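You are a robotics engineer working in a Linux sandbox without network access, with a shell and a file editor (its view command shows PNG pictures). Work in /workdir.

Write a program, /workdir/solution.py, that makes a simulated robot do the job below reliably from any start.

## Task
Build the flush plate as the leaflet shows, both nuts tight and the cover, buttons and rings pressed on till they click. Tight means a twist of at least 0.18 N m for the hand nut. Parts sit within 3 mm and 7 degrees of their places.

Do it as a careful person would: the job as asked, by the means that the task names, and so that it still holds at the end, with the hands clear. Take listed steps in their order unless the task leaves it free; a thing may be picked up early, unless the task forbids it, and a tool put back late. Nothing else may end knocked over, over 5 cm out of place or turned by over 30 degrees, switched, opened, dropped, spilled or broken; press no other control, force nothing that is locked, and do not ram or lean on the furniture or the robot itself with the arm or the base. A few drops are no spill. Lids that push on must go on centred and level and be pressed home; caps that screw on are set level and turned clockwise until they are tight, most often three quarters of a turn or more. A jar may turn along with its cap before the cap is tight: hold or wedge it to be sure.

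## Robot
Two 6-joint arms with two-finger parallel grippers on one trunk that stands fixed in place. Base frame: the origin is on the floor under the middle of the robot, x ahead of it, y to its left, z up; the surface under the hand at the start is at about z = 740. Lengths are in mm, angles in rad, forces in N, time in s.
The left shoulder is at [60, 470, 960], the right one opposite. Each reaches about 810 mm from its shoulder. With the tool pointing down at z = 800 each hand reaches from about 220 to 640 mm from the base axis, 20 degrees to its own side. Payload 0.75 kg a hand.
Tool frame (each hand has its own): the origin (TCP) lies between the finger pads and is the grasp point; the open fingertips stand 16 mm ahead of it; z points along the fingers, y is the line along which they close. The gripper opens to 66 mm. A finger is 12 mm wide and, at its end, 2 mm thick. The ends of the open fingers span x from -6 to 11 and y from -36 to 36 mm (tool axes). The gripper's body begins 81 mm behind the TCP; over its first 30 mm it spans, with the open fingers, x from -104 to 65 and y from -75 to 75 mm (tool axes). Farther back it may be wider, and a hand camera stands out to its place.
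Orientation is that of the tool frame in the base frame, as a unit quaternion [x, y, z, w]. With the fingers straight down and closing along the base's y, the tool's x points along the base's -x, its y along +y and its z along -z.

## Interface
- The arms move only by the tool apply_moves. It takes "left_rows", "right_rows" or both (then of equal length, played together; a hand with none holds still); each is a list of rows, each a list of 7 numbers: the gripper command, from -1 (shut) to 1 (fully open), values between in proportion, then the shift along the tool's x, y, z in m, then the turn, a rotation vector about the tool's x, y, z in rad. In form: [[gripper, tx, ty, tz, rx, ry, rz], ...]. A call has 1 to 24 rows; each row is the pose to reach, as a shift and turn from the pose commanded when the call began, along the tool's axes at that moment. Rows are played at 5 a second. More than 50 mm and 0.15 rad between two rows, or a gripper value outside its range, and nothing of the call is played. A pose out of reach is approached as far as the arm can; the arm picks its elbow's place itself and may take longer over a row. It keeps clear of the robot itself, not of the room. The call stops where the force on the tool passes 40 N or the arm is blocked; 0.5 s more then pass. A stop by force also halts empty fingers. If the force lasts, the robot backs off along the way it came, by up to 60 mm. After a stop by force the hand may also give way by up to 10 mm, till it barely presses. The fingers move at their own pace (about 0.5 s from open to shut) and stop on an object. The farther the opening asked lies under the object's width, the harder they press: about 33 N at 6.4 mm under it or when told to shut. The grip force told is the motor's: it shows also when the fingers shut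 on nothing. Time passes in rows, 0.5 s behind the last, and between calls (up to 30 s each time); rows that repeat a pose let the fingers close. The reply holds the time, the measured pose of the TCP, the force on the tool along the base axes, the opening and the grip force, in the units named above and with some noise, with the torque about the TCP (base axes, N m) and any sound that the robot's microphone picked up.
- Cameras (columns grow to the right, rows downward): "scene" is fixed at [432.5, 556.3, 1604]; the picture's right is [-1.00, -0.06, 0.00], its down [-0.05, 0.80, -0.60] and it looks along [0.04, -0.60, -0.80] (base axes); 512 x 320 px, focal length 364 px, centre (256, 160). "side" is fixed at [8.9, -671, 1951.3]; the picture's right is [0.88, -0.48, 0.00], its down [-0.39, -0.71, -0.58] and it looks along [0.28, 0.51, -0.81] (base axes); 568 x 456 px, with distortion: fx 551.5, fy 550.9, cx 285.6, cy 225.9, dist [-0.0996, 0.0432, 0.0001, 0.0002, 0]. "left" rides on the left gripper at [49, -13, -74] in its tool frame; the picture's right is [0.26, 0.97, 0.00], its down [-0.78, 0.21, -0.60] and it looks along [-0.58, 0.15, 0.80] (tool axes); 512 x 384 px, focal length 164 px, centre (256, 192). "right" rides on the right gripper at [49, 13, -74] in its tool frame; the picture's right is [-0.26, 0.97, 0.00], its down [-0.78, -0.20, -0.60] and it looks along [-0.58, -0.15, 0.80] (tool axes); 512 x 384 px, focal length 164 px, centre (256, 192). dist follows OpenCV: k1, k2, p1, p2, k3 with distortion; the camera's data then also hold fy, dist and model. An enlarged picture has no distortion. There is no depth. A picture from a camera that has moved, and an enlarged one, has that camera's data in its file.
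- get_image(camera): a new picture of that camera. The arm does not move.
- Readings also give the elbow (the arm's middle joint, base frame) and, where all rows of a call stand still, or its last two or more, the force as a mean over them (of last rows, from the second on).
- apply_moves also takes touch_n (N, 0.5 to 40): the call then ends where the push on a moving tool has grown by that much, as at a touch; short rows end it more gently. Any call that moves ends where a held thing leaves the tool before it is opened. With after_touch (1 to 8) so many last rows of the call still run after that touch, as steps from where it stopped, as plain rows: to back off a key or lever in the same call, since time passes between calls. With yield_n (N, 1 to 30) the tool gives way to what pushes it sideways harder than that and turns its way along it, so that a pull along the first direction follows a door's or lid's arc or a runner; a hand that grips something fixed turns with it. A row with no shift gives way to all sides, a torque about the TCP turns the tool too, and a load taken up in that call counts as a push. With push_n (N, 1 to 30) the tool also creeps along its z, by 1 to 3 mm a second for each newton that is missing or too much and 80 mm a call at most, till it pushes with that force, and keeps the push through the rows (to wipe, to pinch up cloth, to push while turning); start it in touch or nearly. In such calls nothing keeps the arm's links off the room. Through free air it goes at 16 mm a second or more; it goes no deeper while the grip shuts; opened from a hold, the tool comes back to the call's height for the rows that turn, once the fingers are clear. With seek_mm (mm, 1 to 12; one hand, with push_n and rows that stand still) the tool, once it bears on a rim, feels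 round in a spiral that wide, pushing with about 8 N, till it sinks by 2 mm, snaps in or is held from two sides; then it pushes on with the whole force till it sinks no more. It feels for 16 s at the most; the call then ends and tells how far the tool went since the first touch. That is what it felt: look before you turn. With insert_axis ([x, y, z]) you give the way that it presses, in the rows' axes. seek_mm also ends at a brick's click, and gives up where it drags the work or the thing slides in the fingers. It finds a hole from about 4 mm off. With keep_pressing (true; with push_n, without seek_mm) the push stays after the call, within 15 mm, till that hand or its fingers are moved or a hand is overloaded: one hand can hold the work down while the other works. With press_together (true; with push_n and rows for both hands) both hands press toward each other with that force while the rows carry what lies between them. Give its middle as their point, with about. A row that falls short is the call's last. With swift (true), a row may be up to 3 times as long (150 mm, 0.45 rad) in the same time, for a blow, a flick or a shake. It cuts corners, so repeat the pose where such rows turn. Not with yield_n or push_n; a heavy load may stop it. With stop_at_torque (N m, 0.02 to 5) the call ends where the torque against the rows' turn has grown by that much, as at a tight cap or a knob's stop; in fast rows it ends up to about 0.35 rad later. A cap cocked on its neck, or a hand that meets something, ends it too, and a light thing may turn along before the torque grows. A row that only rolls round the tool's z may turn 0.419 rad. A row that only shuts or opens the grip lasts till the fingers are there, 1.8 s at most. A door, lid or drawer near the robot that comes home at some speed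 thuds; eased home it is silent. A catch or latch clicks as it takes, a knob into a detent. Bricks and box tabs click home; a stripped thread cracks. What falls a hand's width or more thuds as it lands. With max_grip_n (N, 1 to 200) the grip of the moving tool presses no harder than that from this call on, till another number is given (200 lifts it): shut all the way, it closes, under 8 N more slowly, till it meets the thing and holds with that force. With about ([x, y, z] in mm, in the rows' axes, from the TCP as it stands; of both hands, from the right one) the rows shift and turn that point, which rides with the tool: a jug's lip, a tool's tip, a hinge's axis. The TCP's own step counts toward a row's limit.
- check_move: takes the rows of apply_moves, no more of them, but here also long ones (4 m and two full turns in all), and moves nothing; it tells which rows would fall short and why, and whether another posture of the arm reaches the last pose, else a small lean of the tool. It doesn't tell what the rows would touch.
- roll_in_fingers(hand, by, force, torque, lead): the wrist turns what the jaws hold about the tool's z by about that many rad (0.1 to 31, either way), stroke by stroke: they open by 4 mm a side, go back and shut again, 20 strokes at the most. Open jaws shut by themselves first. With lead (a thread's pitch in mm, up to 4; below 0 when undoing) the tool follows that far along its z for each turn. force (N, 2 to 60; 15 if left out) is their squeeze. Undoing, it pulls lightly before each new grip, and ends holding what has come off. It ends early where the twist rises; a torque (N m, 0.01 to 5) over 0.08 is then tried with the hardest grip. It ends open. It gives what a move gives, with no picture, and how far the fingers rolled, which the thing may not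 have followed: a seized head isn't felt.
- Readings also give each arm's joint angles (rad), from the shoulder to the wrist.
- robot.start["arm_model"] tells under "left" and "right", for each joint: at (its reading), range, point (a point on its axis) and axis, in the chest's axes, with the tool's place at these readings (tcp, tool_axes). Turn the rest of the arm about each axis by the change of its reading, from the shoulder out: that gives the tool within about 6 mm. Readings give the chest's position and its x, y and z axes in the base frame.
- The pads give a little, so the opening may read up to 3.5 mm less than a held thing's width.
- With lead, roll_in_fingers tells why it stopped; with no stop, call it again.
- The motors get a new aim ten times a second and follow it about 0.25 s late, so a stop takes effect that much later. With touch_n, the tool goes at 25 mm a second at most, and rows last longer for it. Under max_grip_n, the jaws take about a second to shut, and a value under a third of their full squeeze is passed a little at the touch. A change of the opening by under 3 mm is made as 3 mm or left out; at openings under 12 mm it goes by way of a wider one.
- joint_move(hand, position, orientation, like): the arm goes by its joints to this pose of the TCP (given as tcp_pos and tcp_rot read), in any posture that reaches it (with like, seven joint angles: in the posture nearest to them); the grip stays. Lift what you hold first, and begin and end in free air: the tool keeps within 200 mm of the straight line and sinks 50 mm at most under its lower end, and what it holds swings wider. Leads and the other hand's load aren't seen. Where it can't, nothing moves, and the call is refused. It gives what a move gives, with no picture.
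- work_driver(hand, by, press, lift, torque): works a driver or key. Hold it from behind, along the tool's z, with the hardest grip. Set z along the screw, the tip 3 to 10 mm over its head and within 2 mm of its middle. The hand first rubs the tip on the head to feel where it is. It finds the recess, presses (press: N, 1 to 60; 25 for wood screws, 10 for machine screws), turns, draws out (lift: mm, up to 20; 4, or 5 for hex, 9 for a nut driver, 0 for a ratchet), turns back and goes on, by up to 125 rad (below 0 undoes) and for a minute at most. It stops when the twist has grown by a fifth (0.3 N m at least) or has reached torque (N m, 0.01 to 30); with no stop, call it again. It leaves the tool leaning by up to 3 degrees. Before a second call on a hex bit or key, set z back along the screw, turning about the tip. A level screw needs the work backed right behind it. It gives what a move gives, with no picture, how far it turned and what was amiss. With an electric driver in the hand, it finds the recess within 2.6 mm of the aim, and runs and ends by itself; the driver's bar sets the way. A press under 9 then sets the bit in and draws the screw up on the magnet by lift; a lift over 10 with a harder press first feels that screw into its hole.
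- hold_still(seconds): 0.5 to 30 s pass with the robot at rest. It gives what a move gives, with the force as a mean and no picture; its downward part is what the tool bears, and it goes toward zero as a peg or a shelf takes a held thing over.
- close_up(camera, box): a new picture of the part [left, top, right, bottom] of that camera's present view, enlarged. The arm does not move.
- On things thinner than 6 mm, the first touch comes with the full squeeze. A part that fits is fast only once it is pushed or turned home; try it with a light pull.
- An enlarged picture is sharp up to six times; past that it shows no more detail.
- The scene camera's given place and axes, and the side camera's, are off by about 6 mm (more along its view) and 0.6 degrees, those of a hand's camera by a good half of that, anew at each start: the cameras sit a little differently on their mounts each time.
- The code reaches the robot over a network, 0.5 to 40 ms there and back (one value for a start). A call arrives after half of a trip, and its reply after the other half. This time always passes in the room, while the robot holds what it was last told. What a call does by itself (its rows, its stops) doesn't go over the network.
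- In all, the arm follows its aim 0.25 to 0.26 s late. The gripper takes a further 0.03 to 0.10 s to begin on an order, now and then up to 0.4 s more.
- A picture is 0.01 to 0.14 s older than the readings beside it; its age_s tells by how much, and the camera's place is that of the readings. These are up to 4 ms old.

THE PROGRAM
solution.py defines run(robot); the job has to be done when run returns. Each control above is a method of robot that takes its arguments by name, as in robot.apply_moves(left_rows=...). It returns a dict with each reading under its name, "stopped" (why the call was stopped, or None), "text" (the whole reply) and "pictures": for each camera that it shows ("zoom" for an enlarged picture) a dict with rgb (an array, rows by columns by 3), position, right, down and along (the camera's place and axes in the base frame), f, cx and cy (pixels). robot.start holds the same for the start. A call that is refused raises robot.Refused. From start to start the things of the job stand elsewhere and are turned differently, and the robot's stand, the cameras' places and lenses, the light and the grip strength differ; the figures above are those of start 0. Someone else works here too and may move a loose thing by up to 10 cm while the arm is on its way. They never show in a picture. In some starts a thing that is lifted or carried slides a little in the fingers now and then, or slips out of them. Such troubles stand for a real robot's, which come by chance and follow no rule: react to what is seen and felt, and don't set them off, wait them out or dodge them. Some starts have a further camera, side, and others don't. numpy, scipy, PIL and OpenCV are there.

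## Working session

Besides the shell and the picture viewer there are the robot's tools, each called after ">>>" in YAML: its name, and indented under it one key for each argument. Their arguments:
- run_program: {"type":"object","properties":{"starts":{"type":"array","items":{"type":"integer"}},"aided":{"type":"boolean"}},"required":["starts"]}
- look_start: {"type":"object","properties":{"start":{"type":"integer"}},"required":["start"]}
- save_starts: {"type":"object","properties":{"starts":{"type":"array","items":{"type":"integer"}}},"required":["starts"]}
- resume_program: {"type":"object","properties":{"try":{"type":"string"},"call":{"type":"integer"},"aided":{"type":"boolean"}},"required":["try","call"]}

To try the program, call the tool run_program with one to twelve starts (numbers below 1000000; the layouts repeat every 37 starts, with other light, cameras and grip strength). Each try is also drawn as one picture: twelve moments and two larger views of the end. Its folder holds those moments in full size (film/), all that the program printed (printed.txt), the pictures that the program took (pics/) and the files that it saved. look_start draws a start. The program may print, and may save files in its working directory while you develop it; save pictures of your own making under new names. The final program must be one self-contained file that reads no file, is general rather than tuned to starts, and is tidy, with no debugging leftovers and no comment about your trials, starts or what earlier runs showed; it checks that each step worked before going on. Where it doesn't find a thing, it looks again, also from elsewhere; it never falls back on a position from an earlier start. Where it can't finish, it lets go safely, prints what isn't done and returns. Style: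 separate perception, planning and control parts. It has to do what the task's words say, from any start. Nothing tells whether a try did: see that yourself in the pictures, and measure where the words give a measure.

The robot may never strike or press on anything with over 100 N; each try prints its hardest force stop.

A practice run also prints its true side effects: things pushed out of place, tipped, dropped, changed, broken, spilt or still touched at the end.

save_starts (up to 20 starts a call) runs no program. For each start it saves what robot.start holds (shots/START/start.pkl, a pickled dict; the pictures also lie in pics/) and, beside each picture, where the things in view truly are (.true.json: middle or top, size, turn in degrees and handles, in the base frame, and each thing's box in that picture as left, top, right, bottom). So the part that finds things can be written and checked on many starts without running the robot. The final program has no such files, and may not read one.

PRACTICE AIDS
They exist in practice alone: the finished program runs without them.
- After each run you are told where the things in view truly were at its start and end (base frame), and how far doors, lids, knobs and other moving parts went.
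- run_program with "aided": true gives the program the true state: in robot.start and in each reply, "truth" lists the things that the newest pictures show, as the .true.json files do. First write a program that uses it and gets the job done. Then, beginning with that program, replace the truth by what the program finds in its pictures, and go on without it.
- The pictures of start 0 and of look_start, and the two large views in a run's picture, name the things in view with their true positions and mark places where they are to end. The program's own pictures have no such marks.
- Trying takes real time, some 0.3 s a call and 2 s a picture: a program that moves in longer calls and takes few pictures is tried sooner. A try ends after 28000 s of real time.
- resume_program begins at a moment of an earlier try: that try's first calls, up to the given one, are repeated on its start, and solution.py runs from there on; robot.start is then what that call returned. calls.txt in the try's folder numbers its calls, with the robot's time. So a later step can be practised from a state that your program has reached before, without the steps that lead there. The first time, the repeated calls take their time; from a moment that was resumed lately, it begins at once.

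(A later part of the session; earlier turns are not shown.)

```bash
cd /workdir && cat src/c_kin.py src/d_see.py
```

```text
class Linkage:
    """Closed-form kinematics of one arm, in the base frame.

    The joints are: waist, shoulder, elbow, forearm roll, wrist pitch and hand roll. All are zero
    with the arm stretched out level along x; the pitches count downward."""

    TOOL = np.array([[0.0, 0, 1], [0, 1, 0], [-1, 0, 0]])

    def __init__(self, model, chest):
        self.used = [k for k, (low, high) in enumerate(model['range']) if high > low]
        points, tcp = np.array(model['point']) + chest, np.array(model['tcp']) + chest
        self.shoulder = points[1]
        self.upper = norm(points[3] - points[1])
        self.fore = norm(points[5] - points[3])
        self.hand = norm(tcp - points[5])
        q = self.inverse(frame(tcp, np.transpose(model['tool_axes'])))
        self.sign = np.sign((self.chain(q)[2] * np.array(model['axis'])[self.used]).sum(1))
        self.zero = q - self.sign * np.array(model['at'])[self.used]
        self.low, self.high = np.sort(self.sign * np.array(model['range'])[self.used].T + self.zero, axis=0)

    def chain(self, q):
        """The tool's pose, and a point on and the direction of each joint's axis."""
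        rotation, point, points, axes = np.eye(3), self.shoulder, [], []
        for angle, axis, length in zip(q, (Z, Y, Y, X, Y, X), (0, self.upper, self.fore, 0, self.hand, 0)):
            points.append(point)
            axes.append(rotation @ axis)
            rotation = rotation @ turn(axis * angle)
            point = point + rotation[:, 0] * length
        return frame(point, rotation @ self.TOOL), np.array(points), np.array(axes)

    def forward(self, q):
        return self.chain(q)[0]

    def jacobian(self, q, point=None):
        """Step of the tool, about a point that rides with it, per turn of each joint."""
        pose, points, axes = self.chain(q)
        point = pose[:3, 3] if point is None else point
        return np.vstack([np.cross(axes, point - points).T, axes.T])

    def stretch(self, pose):
        """Distance from the shoulder to the wrist."""
        return norm(pose[..., :3, 3] - pose[..., :3, 2] * self.hand - self.shoulder, axis=-1)

    def inverse(self, pose):
        x, y, z = pose[:3, 3] - pose[:3, 2] * self.hand - self.shoulder
        cosine = (x * x + y * y + z * z - self.upper ** 2 - self.fore ** 2) / (2 * self.upper * self.fore)
        waist, elbow = np.arctan2(y, x), np.arccos(np.clip(cosine, -1, 0.999))
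        shoulder = -np.arctan2(z, np.hypot(x, y)) - np.arctan2(self.fore * np.sin(elbow),
                                                               self.upper + self.fore * np.cos(elbow))
        r = (turn(Z * waist) @ turn(Y * (shoulder + elbow))).T @ pose[:3, :3] @ self.TOOL.T
        return np.array([waist, shoulder, elbow, np.arctan2(r[1, 0], -r[2, 0]),
                         np.arccos(np.clip(r[0, 0], -1, 1)), np.arctan2(r[0, 1], r[0, 2])])

    def fuse(self, pose, angles):
        """Joint angles that agree best with a reading of the tool's pose and of the joints."""
        q = self.sign * np.array(angles)[self.used] + self.zero
        weight = np.r_[[1 / 0.06] * 3, [1 / 0.0006] * 3]
        rows = np.vstack([self.jacobian(q) * weight[:, None], np.eye(6) / 0.0008])
        misfit = np.r_[step_between(self.forward(q), pose) * weight, np.zeros(6)]
        return q + np.linalg.lstsq(rows, misfit, rcond=None)[0]


def pointing(heading, tilt):
    """Tool orientation: the fingers close level and lean toward the heading by the tilt."""
    return turn(Z * heading) @ turn(-Y * tilt) @ np.diag([-1.0, 1, -1])


# ======================================================================================
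# Perception
# ======================================================================================

class Picture:
    """A picture with its pinhole camera. `told` is the camera's pose as the robot gives it,
    `screens` are bodies that hide things in this picture alone, and `wood` is the board's colour."""

    def __init__(self, data):
        left, _, right = np.linalg.svd(np.transpose([data['right'], data['down'], data['along']]))
        self.told = frame(data['position'], left @ right)
        self.pose = self.told
        self.rgb = np.clip(data['rgb'], 0, 255).astype(np.uint8)
        self.focal, self.centre = data['f'], np.array([data['cx'], data['cy']]) - 0.5
        self.size = np.array(self.rgb.shape[1::-1])
        self.screens, self.wood, self._edge_maps = [], None, {}

    def project(self, points):
        """Pixels and depths of points."""
        local = put(inv(self.pose), points)
        return local[..., :2] / np.maximum(local[..., 2:], 1e-3) * self.focal + self.centre, local[..., 2]

    def inside(self, pixels, margin=3):
        return ((pixels > margin) & (pixels < self.size - 1 - margin)).all(-1)

    def shows(self, points, bodies=()):
        """Which points lie in the picture, hidden by nothing."""
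        pixels, depth = self.project(points)
        shown = self.inside(pixels) & (depth > 15)
        shown[shown] = in_sight(self.pose[:3, 3], points[shown], [*bodies, *self.screens])
        return shown

    def colours(self, points):
        """Logarithms of the colours at a two-dimensional array of points."""
        pixels = self.project(points)[0]
        return np.log(np.concatenate([lookup(self.rgb, some) for some in np.array_split(pixels, len(pixels) // 2000 + 1)]) + 8)

    def likeness(self, points, colour):
        """For each row of points, how well they have a colour (0 to 1)."""
        tints = (self.colours(points) - self.wood) @ np.array([[1 / 3, 1, 0], [1 / 3, -1, -1], [1 / 3, 0, 1]])
        return np.exp(-0.5 * (((tints - colour[0]) / colour[1]) ** 2).sum(-1)).mean(-1)

    def flow(self, points, centre):
        """How the pixels of points move per step of those points about a centre."""
        axes, local = self.pose[:3, :3].T, put(inv(self.pose), points)
        shift = (axes[:2] - (local[:, :2] / local[:, 2:])[:, :, None] * axes[2]) * (self.focal / local[:, 2, None, None])
        return np.concatenate([shift, np.cross((points - centre)[:, None], shift)], 2)

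    def edges_at(self, pixels, blur):
        """Edge strength, levelled out, as a vector of twice the edge normal's angle."""
        shrink = max(1, int(blur / 1.5))
        if blur not in self._edge_maps:
            scale = max(0.8, blur / 3)
            smooth = cv2.GaussianBlur(np.log(self.rgb + np.float32(24)), (0, 0), scale)
            across, down = cv2.Sobel(smooth, cv2.CV_32F, 1, 0) / 8, cv2.Sobel(smooth, cv2.CV_32F, 0, 1) / 8
            xx, yy, xy = [(a * b) @ np.ones(3, np.float32) for a, b in ((across, across), (down, down), (across, down))]
            levelled = np.dstack([xx - yy, 2 * xy]) / (xx + yy + (0.06 / scale) ** 2)[..., None]
            blurred = cv2.GaussianBlur(levelled, (0, 0), blur * 0.7)[::shrink, ::shrink]
            self._edge_maps[blur] = (blurred * 10000).astype(np.int16)
        return lookup(self._edge_maps[blur], pixels / shrink) / 10000

    def find_edges(self, pixels, normals, reach):
        """Offset along its normal of the best edge near each pixel, and trust in it (0 to 1)."""
        half = int(np.ceil(2 * (reach + 3)))
        offsets = np.arange(-half, half + 1) * 0.5
        line, along = pixels[:, None] + offsets[:, None] * normals[:, None], normals[:, None, ::-1] * (-1, 1)
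        profile = np.mean([lookup(self.rgb, line + k * along, cv2.BORDER_REPLICATE) for k in range(-2, 3)], axis=0)
        slope = 2 * norm(gaussian_filter1d(profile, 1.4, axis=1, order=1), axis=2) / (profile.mean((1, 2))[:, None] + 30)
        before, here, after = slope[:, :-2], slope[:, 1:-1], slope[:, 2:]
        offsets = offsets[1:-1]
        merit = np.sqrt(here) * np.exp(-0.7 * (offsets / reach) ** 2) * ((here >= before) & (here > after)
                                                                         & (np.abs(offsets) <= reach))
        best = np.arange(len(pixels)), merit.argmax(1)
        before, here, after, found = before[best], here[best], after[best], merit[best] > 0
        fine = 0.25 * (before - after) / np.minimum(before - 2 * here + after, -1e-9)
        return (offsets[best[1]] + fine) * found, found * here ** 2 / (here ** 2 + 0.04 ** 2)


def lookup(image, pixels, border=cv2.BORDER_CONSTANT):
    """Interpolated values of an image at a two-dimensional array of pixels."""
    return np.float32(cv2.remap(image, np.asarray(pixels, np.float32), None, cv2.INTER_LINEAR, borderMode=border))


def in_sight(eye, points, bodies, own=None):
    """Which points no body hides. The points may lie on the surface of the body `own`."""
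    rays, free = unit(points - eye), np.ones(len(points), bool)
    for body in bodies:
        back = inv(body.pose)
        hit = body.shape.first_hit(put(back, eye), rays @ back[:3, :3].T, 1.2 if body is own else 0)
        free &= hit > norm(points - eye, axis=1) - 1.5
    return free


class Outline:
    """The samples of some bodies' edges that a picture should show, about `spacing` pixels apart."""

    def __init__(self, picture, bodies, screens=(), spacing=4.0):
        eye, parts = picture.pose[:3, 3], []
        for body in bodies:
            local_eye = put(inv(body.pose), eye)
            samples = body.shape.samples(local_eye)
            a, b = [((local_eye - samples[:, :3]) * samples[:, k:k + 3]).sum(1) > 0 for k in (6, 9)]
            weights = np.where(a & b, samples[:, 13], a | b)
            points = put(body.pose, samples[:, :3])
            pixels, depth = picture.project(points)
            tangent = (picture.project(points + 0.01 * samples[:, 3:6] @ body.pose[:3, :3].T)[0] - pixels) * 100
            length = norm(tangent, axis=1) + 1e-9
            every = 2 ** np.clip(np.round(np.log2(spacing / (length * samples[:, 12]))), 0, 8)
            keep = np.flatnonzero((weights > 0) & (depth > 15) & picture.inside(pixels)
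                                  & (samples[:, 14] % every == every // 2) & (length * depth > 0.25 * picture.focal))
            if len(keep):
                keep = keep[in_sight(eye, points[keep], [*bodies, *screens, *picture.screens], body)]
            parts.append((points[keep], pixels[keep], unit(tangent[keep, ::-1] * (1, -1)), weights[keep],
                          picture.focal / depth[keep]))
        self.picture = picture
        self.points, self.pixels, self.normals, self.weights, self.scale = map(np.concatenate, zip(*parts))

    def agreement(self, pixels, blur):
        """For each set of pixels (sets x samples x 2), the sum of the edges that fit the samples."""
        x, y = self.normals.T
        wanted = (np.c_[x * x - y * y, 2 * x * y] * self.weights[:, None]).astype(np.float32).ravel()
        return np.concatenate([self.picture.edges_at(some, blur).reshape(len(some), -1) @ wanted
                               for some in np.array_split(pixels, len(pixels) // 2000 + 1)])


class Match:
    """Lays the edges of bodies on those in pictures, by one step of them all about a centre.

    `cov` is the covariance of that step beforehand. `riders` move along and `screens` stay; both
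    only hide edges. Afterwards `step` is the best step, `information` its inverse covariance as
    the pictures alone give it, `share` the part of the visible edges that was found and `count`
    the number of samples."""

    def __init__(self, pictures, bodies, cov, centre, screens=(), riders=(), seed=0):
        self.pictures, self.bodies, self.riders, self.screens = pictures, bodies, riders, list(screens)
        self.rng = np.random.default_rng(seed)
        self.centre, self.cov = np.array(centre, float), cov + np.eye(6) * 1e-12
        self.step, self.information, self.share, self.count = np.zeros(6), np.zeros((6, 6)), 0.0, 0
        for shrink in (1.0, 0.35):
            self._search(np.linalg.cholesky(self.cov) * shrink)
        for width in (10, 6, 4, 4):
            self._refine(width)

    def moved(self, pose):
        return nudged(pose, self.step, self.centre)

    def _outlines(self, spacing):
        bodies, riders = [[Body(b.shape, self.moved(b.pose)) for b in group] for group in (self.bodies, self.riders)]
        outlines = [Outline(picture, bodies, riders + self.screens, spacing) for picture in self.pictures]
        return [(o, o.picture.flow(o.points, self.centre + self.step[:3])) for o in outlines if len(o.points) > 5]

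    def _search(self, root):
        """Random search that narrows down while the edge maps sharpen."""
        views = [(o, (flow @ root).astype(np.float32)) for o, flow in self._outlines(7)]
        sways = [np.sqrt((flow ** 2).sum((1, 2)).mean()) for _, flow in views]
        if not views or max(sways) < 2:
            return
        mean, width, best = np.zeros(6), np.eye(6), np.zeros((1, 6))
        for sharpening in (3, 4.5, 6, 9, 13):
            tries = np.vstack([best, mean + self.rng.standard_normal((1000, 6)) @ width.T]).astype(np.float32)
            score = 0
            for (outline, flow), sway in zip(views, sways):
                blur = 1.5 * 2 ** (np.clip(np.round(2 * np.log2(sway / sharpening / 1.5)), 0, 5) / 2)
                pixels = (tries @ flow.reshape(-1, 6).T).reshape(len(tries), -1, 2) + outline.pixels.astype(np.float32)
                score = score + outline.agreement(pixels, blur)
            best = tries[np.argsort(0.004 * abs(score.max()) * (tries ** 2).sum(1) - score)[:30]]
            mean, width = best[:10].mean(0), np.linalg.cholesky(np.cov(best.T) * 1.2 + 1e-4 * np.eye(6))
        self.step = self.step + root @ best[0]

    def _refine(self, width):
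        """Robust least squares on the nearest edges, within `width` times their usual misfit."""
        rows = []
        for outline, flow in self._outlines(4):
            usual = np.hypot(0.35, 0.1 * np.median(outline.scale))
            offsets, trust = outline.picture.find_edges(outline.pixels, outline.normals, width * usual)
            rows.append((np.einsum('ni,nij->nj', outline.normals, flow) / usual, offsets / usual, trust, outline.weights))
        if not rows:
            return
        slopes, offsets, trust, weights = map(np.concatenate, zip(*rows))
        prior, change = np.linalg.inv(self.cov), np.zeros(6)
        for _ in range(6):
            misfit = offsets - slopes @ change
            # Neighbouring samples err alike, so each counts for a fifth.
            pull = slopes.T * (0.2 * weights * trust / (1 + (3.5 * misfit / width) ** 2) ** 2)
            change = np.linalg.solve(pull @ slopes + prior, pull @ offsets - prior @ self.step)
        self.step, self.information, self.count = self.step + change, pull @ slopes, len(misfit)
        self.share = ((np.abs(misfit) < 1.7) * trust * weights).sum() / weights.sum()

    @property
    def cov_after(self):
        return np.linalg.inv(self.information + np.linalg.inv(self.cov))


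def board_places(pictures, bodies, height):
    """Likely poses of the work frame in the base frame, the best first, from far pictures."""
    xs, ys, yaws = np.arange(300, 700, 8.0), np.arange(-260, 260, 8.0), np.radians(np.arange(-12, 13, 3))
    places = np.stack(np.meshgrid(xs, ys, [height], indexing='ij'), -1).reshape(-1, 1, 3)
    middle, score = places.mean((0, 1)), np.zeros((len(yaws), len(places)))
    for picture, blur in pictures:
        for k, yaw in enumerate(yaws):
            picture.pose = picture.told
            outline = Outline(picture, [Body(b.shape, level(*middle, yaw) @ b.pose) for b in bodies], spacing=8)
            if len(outline.points):
                score[k] += outline.agreement(picture.project(outline.points - middle + places)[0], blur)
    score = score.reshape(len(yaws), len(xs), len(ys))
    peaks = np.argwhere(score == maximum_filter(score, (5, 7, 7)))
    peaks = peaks[np.argsort(-score[tuple(peaks.T)])]
    return [(level(xs[i], ys[j], height, yaws[k]), score[k, i, j]) for k, i, j in peaks[:5]]


def scan_for(kind, attitude, places, spacing, pictures, shown):
    """How well pictures show a part in an attitude at each of some places, by its colour and its
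    edges. `shown` tells for each picture and place how much that picture counts."""
    core, colours, edges = put(attitude, kind.core), np.zeros(shown.shape), np.zeros(shown.shape)
    for picture, weights, row in zip(pictures, shown, colours):
        some = np.flatnonzero(weights)
        if len(some):
            row[some] = picture.likeness(places[some, None] + core[::3], kind.colour)
    colour = (colours * shown).sum(0) / (shown.sum(0) + 0.1)
    likely = np.flatnonzero(colour > 0.3)
    patches = np.unique(places[likely, :2] // (40 + 0.6 * kind.radius), axis=0, return_inverse=True)[1].ravel()
    for patch in np.unique(patches):
        for picture, weights, row in zip(pictures, shown, edges):
            some = likely[(patches == patch) & (weights[likely] > 0)]
            if len(some):
                middle = places[some].mean(0)
                outline = Outline(picture, [Body(kind.shape, shifted(attitude, middle))], spacing=2 + kind.radius / 5)
                if len(outline.points) > 8:
                    blur = 1.5 * 2 ** (np.clip(np.round(2 * np.log2(0.5 * spacing * outline.scale[0])), 0, 6) / 2)
                    pixels = picture.project(outline.points - middle + places[some, None])[0]
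                    row[some] = outline.agreement(pixels, blur) / outline.weights.sum()
    return (edges * np.sqrt(colours) * shown).sum(0) / (shown.sum(0) + 0.3)


class Calibration:
    """Where one hand truly is in the work frame, learnt from where its camera is found to be.

    The unknowns are the work frame's place and turn (4), an offset of each joint (6) and the
    error of the camera's mount (6). What they leave over varies smoothly with the posture, and
    drifts from sight to sight, since the plate and the board lie loose."""

    LEFT_OVER, JITTER, REACH = spread(0.8, 0.005), spread(0.1, 0.0007), 0.4
    DRIFT, JUMP = spread((0.25, 0.25, 0.12), (0.0003, 0.0003, 0.0008)), spread((8, 8, 2), (0.008, 0.008, 0.02))

    def __init__(self, link, place, mount, mount_cov):
        self.link, self.mount = link, mount
        self.guess = np.r_[place[:3, 3], yaw_of(place), np.zeros(12)]
        self.prior = np.diag(np.r_[14, 14, 2, 0.03, [0.03] * 6, np.zeros(6)] ** 2)
        self.prior[10:, 10:] = mount_cov
        self.values, self.sights, self.drifted = self.guess, [], 0
        self.postures, self.slopes = np.zeros((0, 6)), np.zeros((0, 16))
        self.pulls, self.inverse = np.zeros((0, 6)), np.zeros((0, 0))

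    @property
    def base(self):
        """The base frame in the work frame."""
        return inv(level(*self.values[:4]))

    @property
    def camera_in_tool(self):
        return nudged(self.mount, self.values[10:])

    def _nominal(self, q):
        """The camera's pose by the unknowns alone, and its slopes in them."""
        base, q = self.base, q + self.values[4:10]
        tool = self.link.forward(q)
        camera = tool @ self.camera_in_tool
        axes, tool_axes = np.kron(np.eye(2), base[:3, :3]), np.kron(np.eye(2), tool[:3, :3])
        place = -np.c_[np.eye(6)[:, :3], np.r_[np.cross(Z, camera[:3, 3] - self.values[:3]), Z]]
        return base @ camera, axes @ np.hstack([place, self.link.jacobian(q, camera[:3, 3]), tool_axes])

    def _likeness(self, q):
        return np.exp(-0.5 * ((self.postures - q) ** 2).sum(1) / self.REACH ** 2)

    def camera(self, q):
        nominal = self.base @ self.link.forward(q + self.values[4:10]) @ self.camera_in_tool
        return nudged(nominal, self.LEFT_OVER @ (self._likeness(q) @ self.pulls))

    def camera_cov(self, q):
        slopes = self._nominal(q)[1]
        shared = slopes @ self.prior @ self.slopes.T + np.kron(self._likeness(q), self.LEFT_OVER)
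        return slopes @ self.prior @ slopes.T + self.LEFT_OVER + self.JITTER - shared @ self.inverse @ shared.T

    def tool(self, q):
        return self.camera(q) @ inv(self.camera_in_tool)

    def true_joints(self, tool):
        return self.link.inverse(inv(self.base) @ tool)

    def joints(self, tool, rounds=2):
        """The joint readings at which the tool has this pose."""
        q = self.true_joints(tool) - self.values[4:10]
        for _ in range(rounds):
            q = self.true_joints(tool @ inv(self.tool(q)) @ self.base @ self.link.forward(q + self.values[4:10]))
            q = q - self.values[4:10]
        return q

    def learn(self, q, camera, information, jumped=False):
        """Takes in that the camera was found at this pose while the joints read q."""
        self.drifted = self.drifted + (self.JUMP if jumped else self.DRIFT)
        self.sights.append((q, camera, np.linalg.inv(information + np.linalg.inv(spread(50, 0.3))) + self.JITTER,
                            self.drifted))
        if len(self.sights) > 36:
            postures = np.array([sight[0] for sight in self.sights])
            del self.sights[np.argmin([norm(postures[k + 1:] - postures[k], axis=1).min() for k in range(32)])]
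        self.postures = np.array([sight[0] for sight in self.sights])
        since = [self.drifted - sight[3] for sight in self.sights]
        noise = np.kron([self._likeness(posture) for posture in self.postures], self.LEFT_OVER)
        noise += np.block([[np.minimum(a, b) for a in since] for b in since])
        for k, sight in enumerate(self.sights):
            noise[6 * k:6 * k + 6, 6 * k:6 * k + 6] += sight[2]
        for _ in range(3 if len(self.sights) < 8 else 1):
            poses, slopes = zip(*[self._nominal(posture) for posture in self.postures])
            self.slopes = np.vstack(slopes)
            misfit = np.concatenate([step_between(pose, sight[1]) for pose, sight in zip(poses, self.sights)])
            self.inverse = np.linalg.inv(self.slopes @ self.prior @ self.slopes.T + noise)
            pulls = self.inverse @ (misfit + self.slopes @ (self.values - self.guess))
            self.values, self.pulls = self.guess + self.prior @ self.slopes.T @ pulls, pulls.reshape(-1, 6)
```

```bash
cd /workdir && cat src/d_tell.py src/e_plan.py
```

```text
SEARCHED = np.array([[-175.0, -460.0], [215.0, 440.0]])
SURE, DOUBTFUL = 0.42, 0.25  # evidence for a part


class Scene:
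    """What is believed about the work place, and how the hands' pictures keep it up to date."""

    def __init__(self):
        self.plate, self.board, self.leaflet = Body(plate_shape()), Body(board_shape()), Body(leaflet_shape())
        self.furniture = [Body(fixtures_shape()), Body(room_shape())]
        self.parts = parts_list()

    @property
    def fixed(self):
        return [self.plate, self.board, self.leaflet]

    @property
    def lying(self):
        """The parts that are known to lie somewhere, built in or loose."""
        return [part for part in self.parts if part.pose is not None]

    def things(self, but=None):
        return self.fixed + [part for part in self.lying if part is not but]

    def obstacles(self, but=None):
        return self.things(but) + self.furniture

    @staticmethod
    def hand(arm):
        """The fingers of a hand and what they hold."""
        bodies = [Body(fingers_shape(arm.gap), arm.pose)]
        return bodies + [Body(arm.load.shape, arm.pose @ arm.hold)] if arm.load else bodies

    def locate(self, arm, pictures, close=False):
        """Finds the camera in the work frame; from close by, by the assembly alone."""
        if not close and len(arm.calibration.sights) < 3:
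            self.locate(arm, pictures, close=True)
        marks = [self.plate] + [part for part in self.lying if part.seated and part.kind is not SPRING]
        marks += [] if close else [self.board, self.leaflet]
        others, camera = [body for body in self.things() if body not in marks], pictures[-1].pose
        cov = arm.calibration.camera_cov(arm.q) * 1.5 + spread(0.5, 0.001)
        vague = np.trace(cov[:3, :3]) > 10 ** 2
        match, jumped = None, False
        for attempt in range(8 if vague else 3):
            wider = attempt > (3 if vague else 0)
            trial = Match(pictures, marks, cov + wider * Calibration.JUMP, camera[:3, 3], self.hand(arm), others, attempt)
            if match is None or trial.share > match.share + 0.06 * wider:
                match, jumped = trial, wider
            if match.share > 0.55 and attempt >= 2 * vague:
                break
        if match.share > (0.5 if vague or jumped else 0.3):
            arm.calibration.learn(arm.q, inv(match.moved(np.eye(4))) @ camera, match.information, jumped)
        for picture in pictures:
            picture.pose = arm.calibration.camera(arm.q)
        return match

    def match_part(self, pictures, part, shift, tilt):
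        """Matches a part that lies as believed, give or take these shifts and tilts."""
        cov = spread(shift, (tilt, tilt, 0.03 if not part.kind.round or tilt_of(part.pose) > 0.05 else 0))
        return Match(pictures, [part], cov, put(part.pose, part.kind.middle), self.things(part))

    def match_load(self, arm, pictures, slide):
        """Matches what a hand holds. It can slide along the pads and pivot between them, and may
        have done so by much more than expected."""
        fingers, load = self.hand(arm)
        axes, best = np.kron(np.eye(2), fingers.pose[:3, :3]), None
        for picture in pictures:
            picture.screens = [fingers]
        for attempt, width in enumerate((slide, 3, 3, 7, 7)):
            cov = axes @ spread((width, 0.4, width), (0.012, 0.03 * width, 0.012)) @ axes.T
            match = Match(pictures, [load], cov, put(fingers.pose, PINCH), self.things(), seed=attempt)
            if best is None or match.share > best.share + 0.04:
                best = match
            if best.share > 0.65:
                break
        return best

    def prepare(self, arm, picture):
        """Readies a picture for searching: notes where the hand was, and the board's colour."""
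        picture.screens = self.hand(arm)
        points = grid(BOARD[0], (100, BOARD[1, 1]), 8).reshape(-1, 2) @ np.eye(2, 3)
        points = points[picture.shows(points, self.things(self.board))]
        if len(points) > 40:
            colours = picture.colours(points[None])[0]
            warmth = colours[:, 0] - colours[:, 2]
            arm.wood = np.median(colours[warmth >= np.median(warmth)], axis=0)
        picture.wood = arm.wood
        return picture

    def evidence(self, pictures, kind, pose, bodies):
        """How surely pictures show a part near a pose (0 to 1, or None if none shows that place),
        and its best pose."""
        middle = put(pose, kind.middle)
        near = sorted((p for p in pictures if p.shows(put(pose, kind.core), bodies).mean() > 0.5),
                      key=lambda p: norm(p.pose[:3, 3] - middle) / p.focal)[:3]
        if not near:
            return None, pose
        cov = spread(2, 0.2) if tilt_of(pose) > 0.05 else spread((2, 2, 1), (0.01, 0.01, 0))
        match = Match(near, [Body(kind.shape, pose)], cov if kind.round else spread(5, (0.03, 0.03, 0.1)), middle, bodies)
        core = put(match.moved(pose), kind.core)
        colours = [p.likeness(core[None, shown], kind.colour) for p in near if (shown := p.shows(core, bodies)).any()]
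        return match.share * min(1, 0.2 + 1.6 * np.mean(colours or [0])), match.moved(pose)

    def review(self, pictures, reach=np.inf):
        """Forgets the places of those loose parts that pictures from near by do not show there."""
        for part in self.lying:
            near = [p for p in pictures if norm(p.pose[:3, 3] - part.pose[:3, 3]) < reach
                    and p.shows(put(part.pose, part.kind.core), self.things(part)).all()]
            if near and not part.seated and self.evidence(near, part.kind, part.pose, self.things(part))[0] < DOUBTFUL:
                part.lose()

    def resting_places(self, kind, region, spacing, heaped):
        """Points of a region on which a part may lie: on the wide flat tops, or also on other things."""
        cells = grid(*region, spacing).reshape(-1, 2)
        fitted = [part for part in self.lying if part.seated]
        cells = cells[relief(cells, self.furniture[1:] + [self.leaflet]) < 0]
        tops = relief(cells, [self.plate, self.board, *self.furniture, *fitted])
        floors = np.where(((cells > BOARD[0] - 2) & (cells < BOARD[1] + 2)).all(1), 0, COUNTER)
        floors = np.where((np.abs(cells) < PLATE_HALF).all(1), PLATE_TOP, floors)
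        if any(part.kind is COVER for part in fitted):
            floors = np.where((np.abs(cells) < COVER_HALF).all(1), COVER_TOP, floors)
        places = [np.c_[cells, floors + (8 if kind is BRACE else 0)]]
        if heaped:
            high = np.flatnonzero(tops > floors + 3)
            near = cKDTree(cells[high]).query(cells)[0] < kind.radius if len(high) else []
            places += [np.c_[cells, floors + height][near] for height in (-8, 6, 12, 18, 24, 30)]
        places = np.vstack(places)
        for part in self.lying:
            if not part.seated:
                local = put(inv(part.pose), places + kind.middle)
                inside = norm(local[:, :2], axis=1) < part.kind.radius if part.kind.round else part.shape.distance(local) < 0
                places = places[~inside]
        return places

    def search(self, pictures, kind, toppled=False, region=SEARCHED, heaped=False):
        """The likeliest poses of a part, other than those of the known ones, each after its evidence."""
        bodies, spacing = self.things(), 2.5 if kind.round else 6.0
        places = self.resting_places(kind, region, spacing, heaped)
        middles = places + kind.middle
        shown = np.array([p.shows(middles, bodies) * (p.focal / norm(middles - p.pose[:3, 3], axis=1)).clip(0, 1.5) ** 2
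                          for p in pictures])
        attitudes = kind.attitudes(toppled)
        scores = np.array([scan_for(kind, attitude, places, spacing, pictures, shown) for attitude in attitudes])
        found, least = [], 0.5 * scores.max(initial=0)
        while len(found) < (8 if toppled else 4) and scores.max(initial=0) > least:
            k, n = np.unravel_index(scores.argmax(), scores.shape)
            evidence, pose = self.evidence(pictures, kind, shifted(attitudes[k], places[n]), bodies)
            found.append((evidence or 0, pose))
            alike = [np.trace(other[:3, :3].T @ attitudes[k][:3, :3]) > 2.6 for other in attitudes]
            scores[np.ix_(alike, norm(places - places[n], axis=1) < 0.5 * kind.radius + 6)] = 0
        return sorted(found, key=lambda one: -one[0])


# ======================================================================================
# Planning
# ======================================================================================

LONGEST_STRETCH = 596.0
TRAVEL_HEIGHT = 80.0  # of the fingertips and of what they hold
STROKE_STEP = 0.135  # turn round a nut in one row
TRAVEL_STEP = np.array([0.06, 0.06, 0.1, 0.12, 0.12, 0.13])  # of each joint in one row


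class Grip:
    """A way to hold a part: the tool's pose in the part's frame, and the width between the pads."""

    def __init__(self, kind, pinch, tilt):
        x, y, heading, self.width, cost = pinch
        rotation = pointing(heading, tilt)
        height = kind.tips + 6 * np.cos(tilt) + 5 * abs(np.sin(tilt))
        self.tool = frame((x, y, height) - rotation @ PINCH, rotation)
        self.tilt, self.cost = tilt, cost + 2.5 * tilt ** 2
        self.opening = min(self.width + 14, 66)


def grips(kind):
    return [Grip(kind, pinch, tilt) for pinch in kind.pinches for tilt in np.radians(np.arange(-10, 51, 5))]


def room_for_tool(poses, gap, bodies):
    """The least room that the hand has at these poses, after an allowance that grows up the hand."""
    local = tool_points(gap)
    allowance = 0.07 * norm(local - PINCH, axis=1).clip(10, 150) - 0.7
    points = np.vstack([put(pose, local) for pose in poses])
    return (clearance(points, bodies).reshape(len(poses), -1) - allowance).min()


def stretch_strain(stretch):
    return np.where((stretch > 200) & (stretch < LONGEST_STRETCH), (np.maximum(stretch - 545, 0) / 42) ** 2, np.inf)


def strain(calibration, tool, force=0.0):
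    """How hard it is for an arm to work at a pose, pressing down; infinite where it cannot."""
    link = calibration.link
    cost = float(stretch_strain(link.stretch(inv(calibration.base) @ tool)))
    if np.isinf(cost):
        return cost
    q = calibration.true_joints(tool) - calibration.values[4:10]
    q[1] += 0.0025 * force
    if (q < link.low + 0.06).any() or (q > link.high - 0.03).any() or abs(q[3]) > 1.5 or q[4] < 0.25:
        return np.inf
    return cost + 0.15 * q[3] ** 2 + 0.12 * q[5] ** 2


def best_tool(calibration, tools, gap, bodies, limit=np.inf, force=0.0):
    """The cost and the best of some tool poses, each of which is to be reached from above."""
    best = limit, None
    for cost, k in sorted((strain(calibration, tool, force), k) for k, tool in enumerate(tools)):
        if cost >= best[0]:
            break
        room = room_for_tool([raised(tools[k], height) for height in (0, 12, 30)], gap, bodies)
        cost += 2 * max(0, 1 - room / 2) ** 2
        if room > 0 and cost < best[0]:
            best = cost, tools[k]
    return best if best[1] is not None else (np.inf, None)


def spun(kind, pose, tool_in_part):
    """The tool poses for all the turns of a part that come to the same."""
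    return [pose @ level(0, 0, 0, spin) @ tool_in_part for spin in kind.spins]


class Move:
    """One arm takes a part with a grip, at the tool pose `take`, and sets it down at `place`."""

    def __init__(self, arm, grip, take, place, cost):
        self.arm, self.grip, self.take, self.place, self.cost = arm, grip, take, place, cost


def plan_move(arms, kind, source, target, bodies):
    """The best move of a part from one pose to another, or None."""
    options = []
    for arm in arms:
        for grip in grips(kind):
            ends = [spun(kind, pose, grip.tool) for pose in (source, target)]
            least = grip.cost + sum(min(strain(arm.calibration, tool) for tool in tools) for tools in ends)
            options.append((least, len(options), arm, grip, ends))
    best = None
    for least, _, arm, grip, (takes, sets) in sorted(options):
        if least >= (best.cost if best else np.inf):
            break
        take_cost, take = best_tool(arm.calibration, takes, grip.opening, bodies + [Body(kind.shape, source)])
        if take is not None:
            cost = grip.cost + take_cost + best_tool(arm.calibration, sets, grip.width + 8, bodies)[0]
            if cost < (best.cost if best else np.inf):
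                best = Move(arm, grip, take, target, cost)
    return best


def free_places(kind, bodies):
    """Poses in which a part can stand on the board or on the back plate, and a cost for each."""
    cells, spots = grid(BOARD[0] - 100, BOARD[1] + 100, 2), grid(BOARD[0] + 36, BOARD[1] - 36, 8).reshape(-1, 2)
    heights, around = relief(cells, bodies), grid([-kind.radius] * 2, [kind.radius] * 2, 3).reshape(-1, 2)
    solids = [around[kind.shape.distance(np.c_[around, np.full(len(around), z)]) <= 0] for z in (1, kind.height - 4)]
    places, costs = [], []
    for floor in (0, PLATE_TOP):
        rooms = [2 * distance_transform_edt(heights < floor + z) - 1 for z in (1, 30 if kind is COVER else 1)]
        for yaw in np.arange(0, 2 * np.pi / len(kind.spins) - 0.01, np.pi / 12):
            under = [tuple(np.round((spots.T[:, :, None] + (turn(Z * yaw)[:2, :2] @ solid.T)[:, None]
                                     - cells[0, 0, :, None, None]) / 2).astype(int)) for solid in solids]
            room = np.minimum(*[room[covered].min(1) for room, covered in zip(rooms, under)])
            free = (room > 2.5) & ((heights[under[0]] > floor - 1).mean(1) > 0.75)
            places += [level(x, y, floor, yaw) for x, y in spots[free]]
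            costs += list(1.5 * np.maximum(0, 1 - room[free] / 14))
    return np.array(places).reshape(-1, 4, 4), np.array(costs)


def plan_relay(arms, kind, source, target, bodies):
    """A move to a free place from which the part can be taken on to its target, or None."""
    places, crowding = free_places(kind, bodies)
    costs = crowding.copy()
    for end in (source, target):
        least = np.full(len(places), np.inf)
        for arm in arms:
            for grip in grips(kind):
                cost = grip.cost + best_tool(arm.calibration, spun(kind, end, grip.tool), grip.opening, bodies)[0]
                if np.isfinite(cost):
                    tools = spun(kind, inv(arm.calibration.base) @ places, grip.tool)
                    least = np.minimum(least, cost + stretch_strain(arm.link.stretch(np.array(tools))).min(0))
        costs += least
    relays = []
    for _ in range(30):
        if len(relays) >= 4 or not np.isfinite(costs).any():
            break
        place, extra = places[costs.argmin()], crowding[costs.argmin()]
        costs[(norm(places[:, :3, 3] - place[:3, 3], axis=1) < 20) & (places[:, :3, 0] @ place[:3, 0] > 0.99)] = np.inf
        first = plan_move(arms, kind, source, place, bodies)
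        second = first and plan_move(arms, kind, place, target, bodies)
        if second:
            first.cost += second.cost + extra
            relays.append(first)
    return min(relays, key=lambda move: move.cost, default=None)


def plan_rest(arm, bodies):
    """A free place near by on which an arm can set down what it holds."""
    kind = arm.load.kind
    places, costs = free_places(kind, bodies)
    costs += norm(places[:, :3, 3] - arm.pose[:3, 3], axis=1) / 200
    tools = np.array(spun(kind, inv(arm.calibration.base) @ places, inv(arm.hold)))
    costs += stretch_strain(arm.link.stretch(tools)).min(0)
    for place in places[np.argsort(costs)[:120:3]]:
        tools = spun(kind, raised(place, 3), inv(arm.hold))
        if best_tool(arm.calibration, tools, arm.gap + 8, bodies)[1] is not None:
            return place
    return places[costs.argmin()]


def within_reach(calibration, pose, stretch=585):
    """The pose, drawn toward the shoulder as far as the arm would be stretched more than that."""
    wrist = pose[:3, 3] - pose[:3, 2] * calibration.link.hand - put(calibration.base, calibration.link.shoulder)
    return shifted(pose, -unit(wrist) * max(0, norm(wrist) - stretch))


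def route(calibration, start, goal, points, bodies):
    """Joint postures that take the hand up, across and down. `points` ride with the tool."""
    def room(postures):
        return [clearance(put(calibration.tool(q), points), bodies).min() for q in postures]

    ends = [within_reach(calibration, raised(pose, max(0, TRAVEL_HEIGHT - put(pose, points)[:, 2].min())), 592)
            for pose in (start, goal)]
    best = None
    for back in (0, 30, 60, 100, 150):
        aside = [within_reach(calibration, shifted(end, (-back, 0, back / 3))) for end in ends] if back else []
        stops = [calibration.joints(pose, 1) for pose in (start, ends[0], *aside, ends[1], goal)]
        legs = [np.linspace(a, b, int(np.abs((b - a) / TRAVEL_STEP).max()) + 2)[1:] for a, b in zip(stops, stops[1:])]
        lack = min(25, *room([stops[1], stops[-2]])) - min(room(np.vstack(legs[1:-1])))
        if best is None or lack < best[0]:
            best = lack, np.vstack(legs)
        if lack < 3:
            break
    return best[1]


def plan_strokes(arm, nut, bodies):
    """The cost and the tool poses of the best clockwise stroke round a nut at this pose."""
    shoulder = put(arm.calibration.base, arm.link.shoulder)
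    headings = np.arctan2(*(nut[:3, 3] - shoulder)[1::-1]) - np.arange(-12, 13) * STROKE_STEP
    best = np.inf, None
    for tilt in np.radians(np.arange(0, 51, 5)):
        tools = [level(*nut[:3, 3], heading) @ Grip(NUT, NUT.pinches[0], tilt).tool for heading in headings]
        strains = np.array([strain(arm.calibration, tool) for tool in tools])
        for k in np.flatnonzero(np.isfinite(strains)):
            if room_for_tool([tools[k]], 2 * NUT.radius + 14, bodies) < 0.5:
                strains[k] = np.inf
        for first in range(len(tools)):
            for last in range(first + 5, len(tools) + 1):
                cost = 40 / (last - first - 1) + 4 * tilt ** 2 + strains[first:last].max()
                if cost < best[0]:
                    best = cost, tools[first:last]
    return best


def view_pose(arm, target, bodies, distance=250, lean=0.8, aside=0.0):
    """A pose of the tool, leaning away from the shoulder, that has a point in the upper half of
    the camera's picture, which the fingers leave free."""
    target, calibration = np.array(target, float), arm.calibration
    heading = np.arctan2(*(target - put(calibration.base, arm.link.shoulder))[1::-1])
    rotation = pointing(heading + aside, lean)
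    camera = rotation @ calibration.camera_in_tool[:3]
    pose = frame(target - camera[:, :3] @ unit((0, -0.5, 1)) * distance - camera[:, 3], rotation)
    while room_for_tool([within_reach(calibration, pose)], arm.OPEN, bodies) < 25:
        pose = shifted(pose, (-10, 0, 3))
    return within_reach(calibration, pose)


def parking_pose(arm):
    side = np.sign(arm.link.shoulder[1])
    return arm.calibration.base @ frame(arm.link.shoulder + (220, -90 * side, 40), pointing(-0.4 * side, 0.1))


def plan_press(arms, spot, gap, bodies):
    """The arm and the tool's pose with which the fingertips best press down on a spot."""
    best = np.inf, None, None
    for arm in arms:
        for tilt in np.radians(np.arange(5, 51, 5)):
            rotations = [pointing(heading, tilt) for heading in np.arange(24) * np.pi / 12]
            tools = [frame(spot + 3 * Z - rotation @ TIP, rotation) for rotation in rotations]
            cost, tool = best_tool(arm.calibration, tools, gap, bodies, force=30)
            if cost + 4 * tilt ** 2 < best[0]:
                best = cost + 4 * tilt ** 2, arm, raised(tool, -3)
    return best[1:]
```

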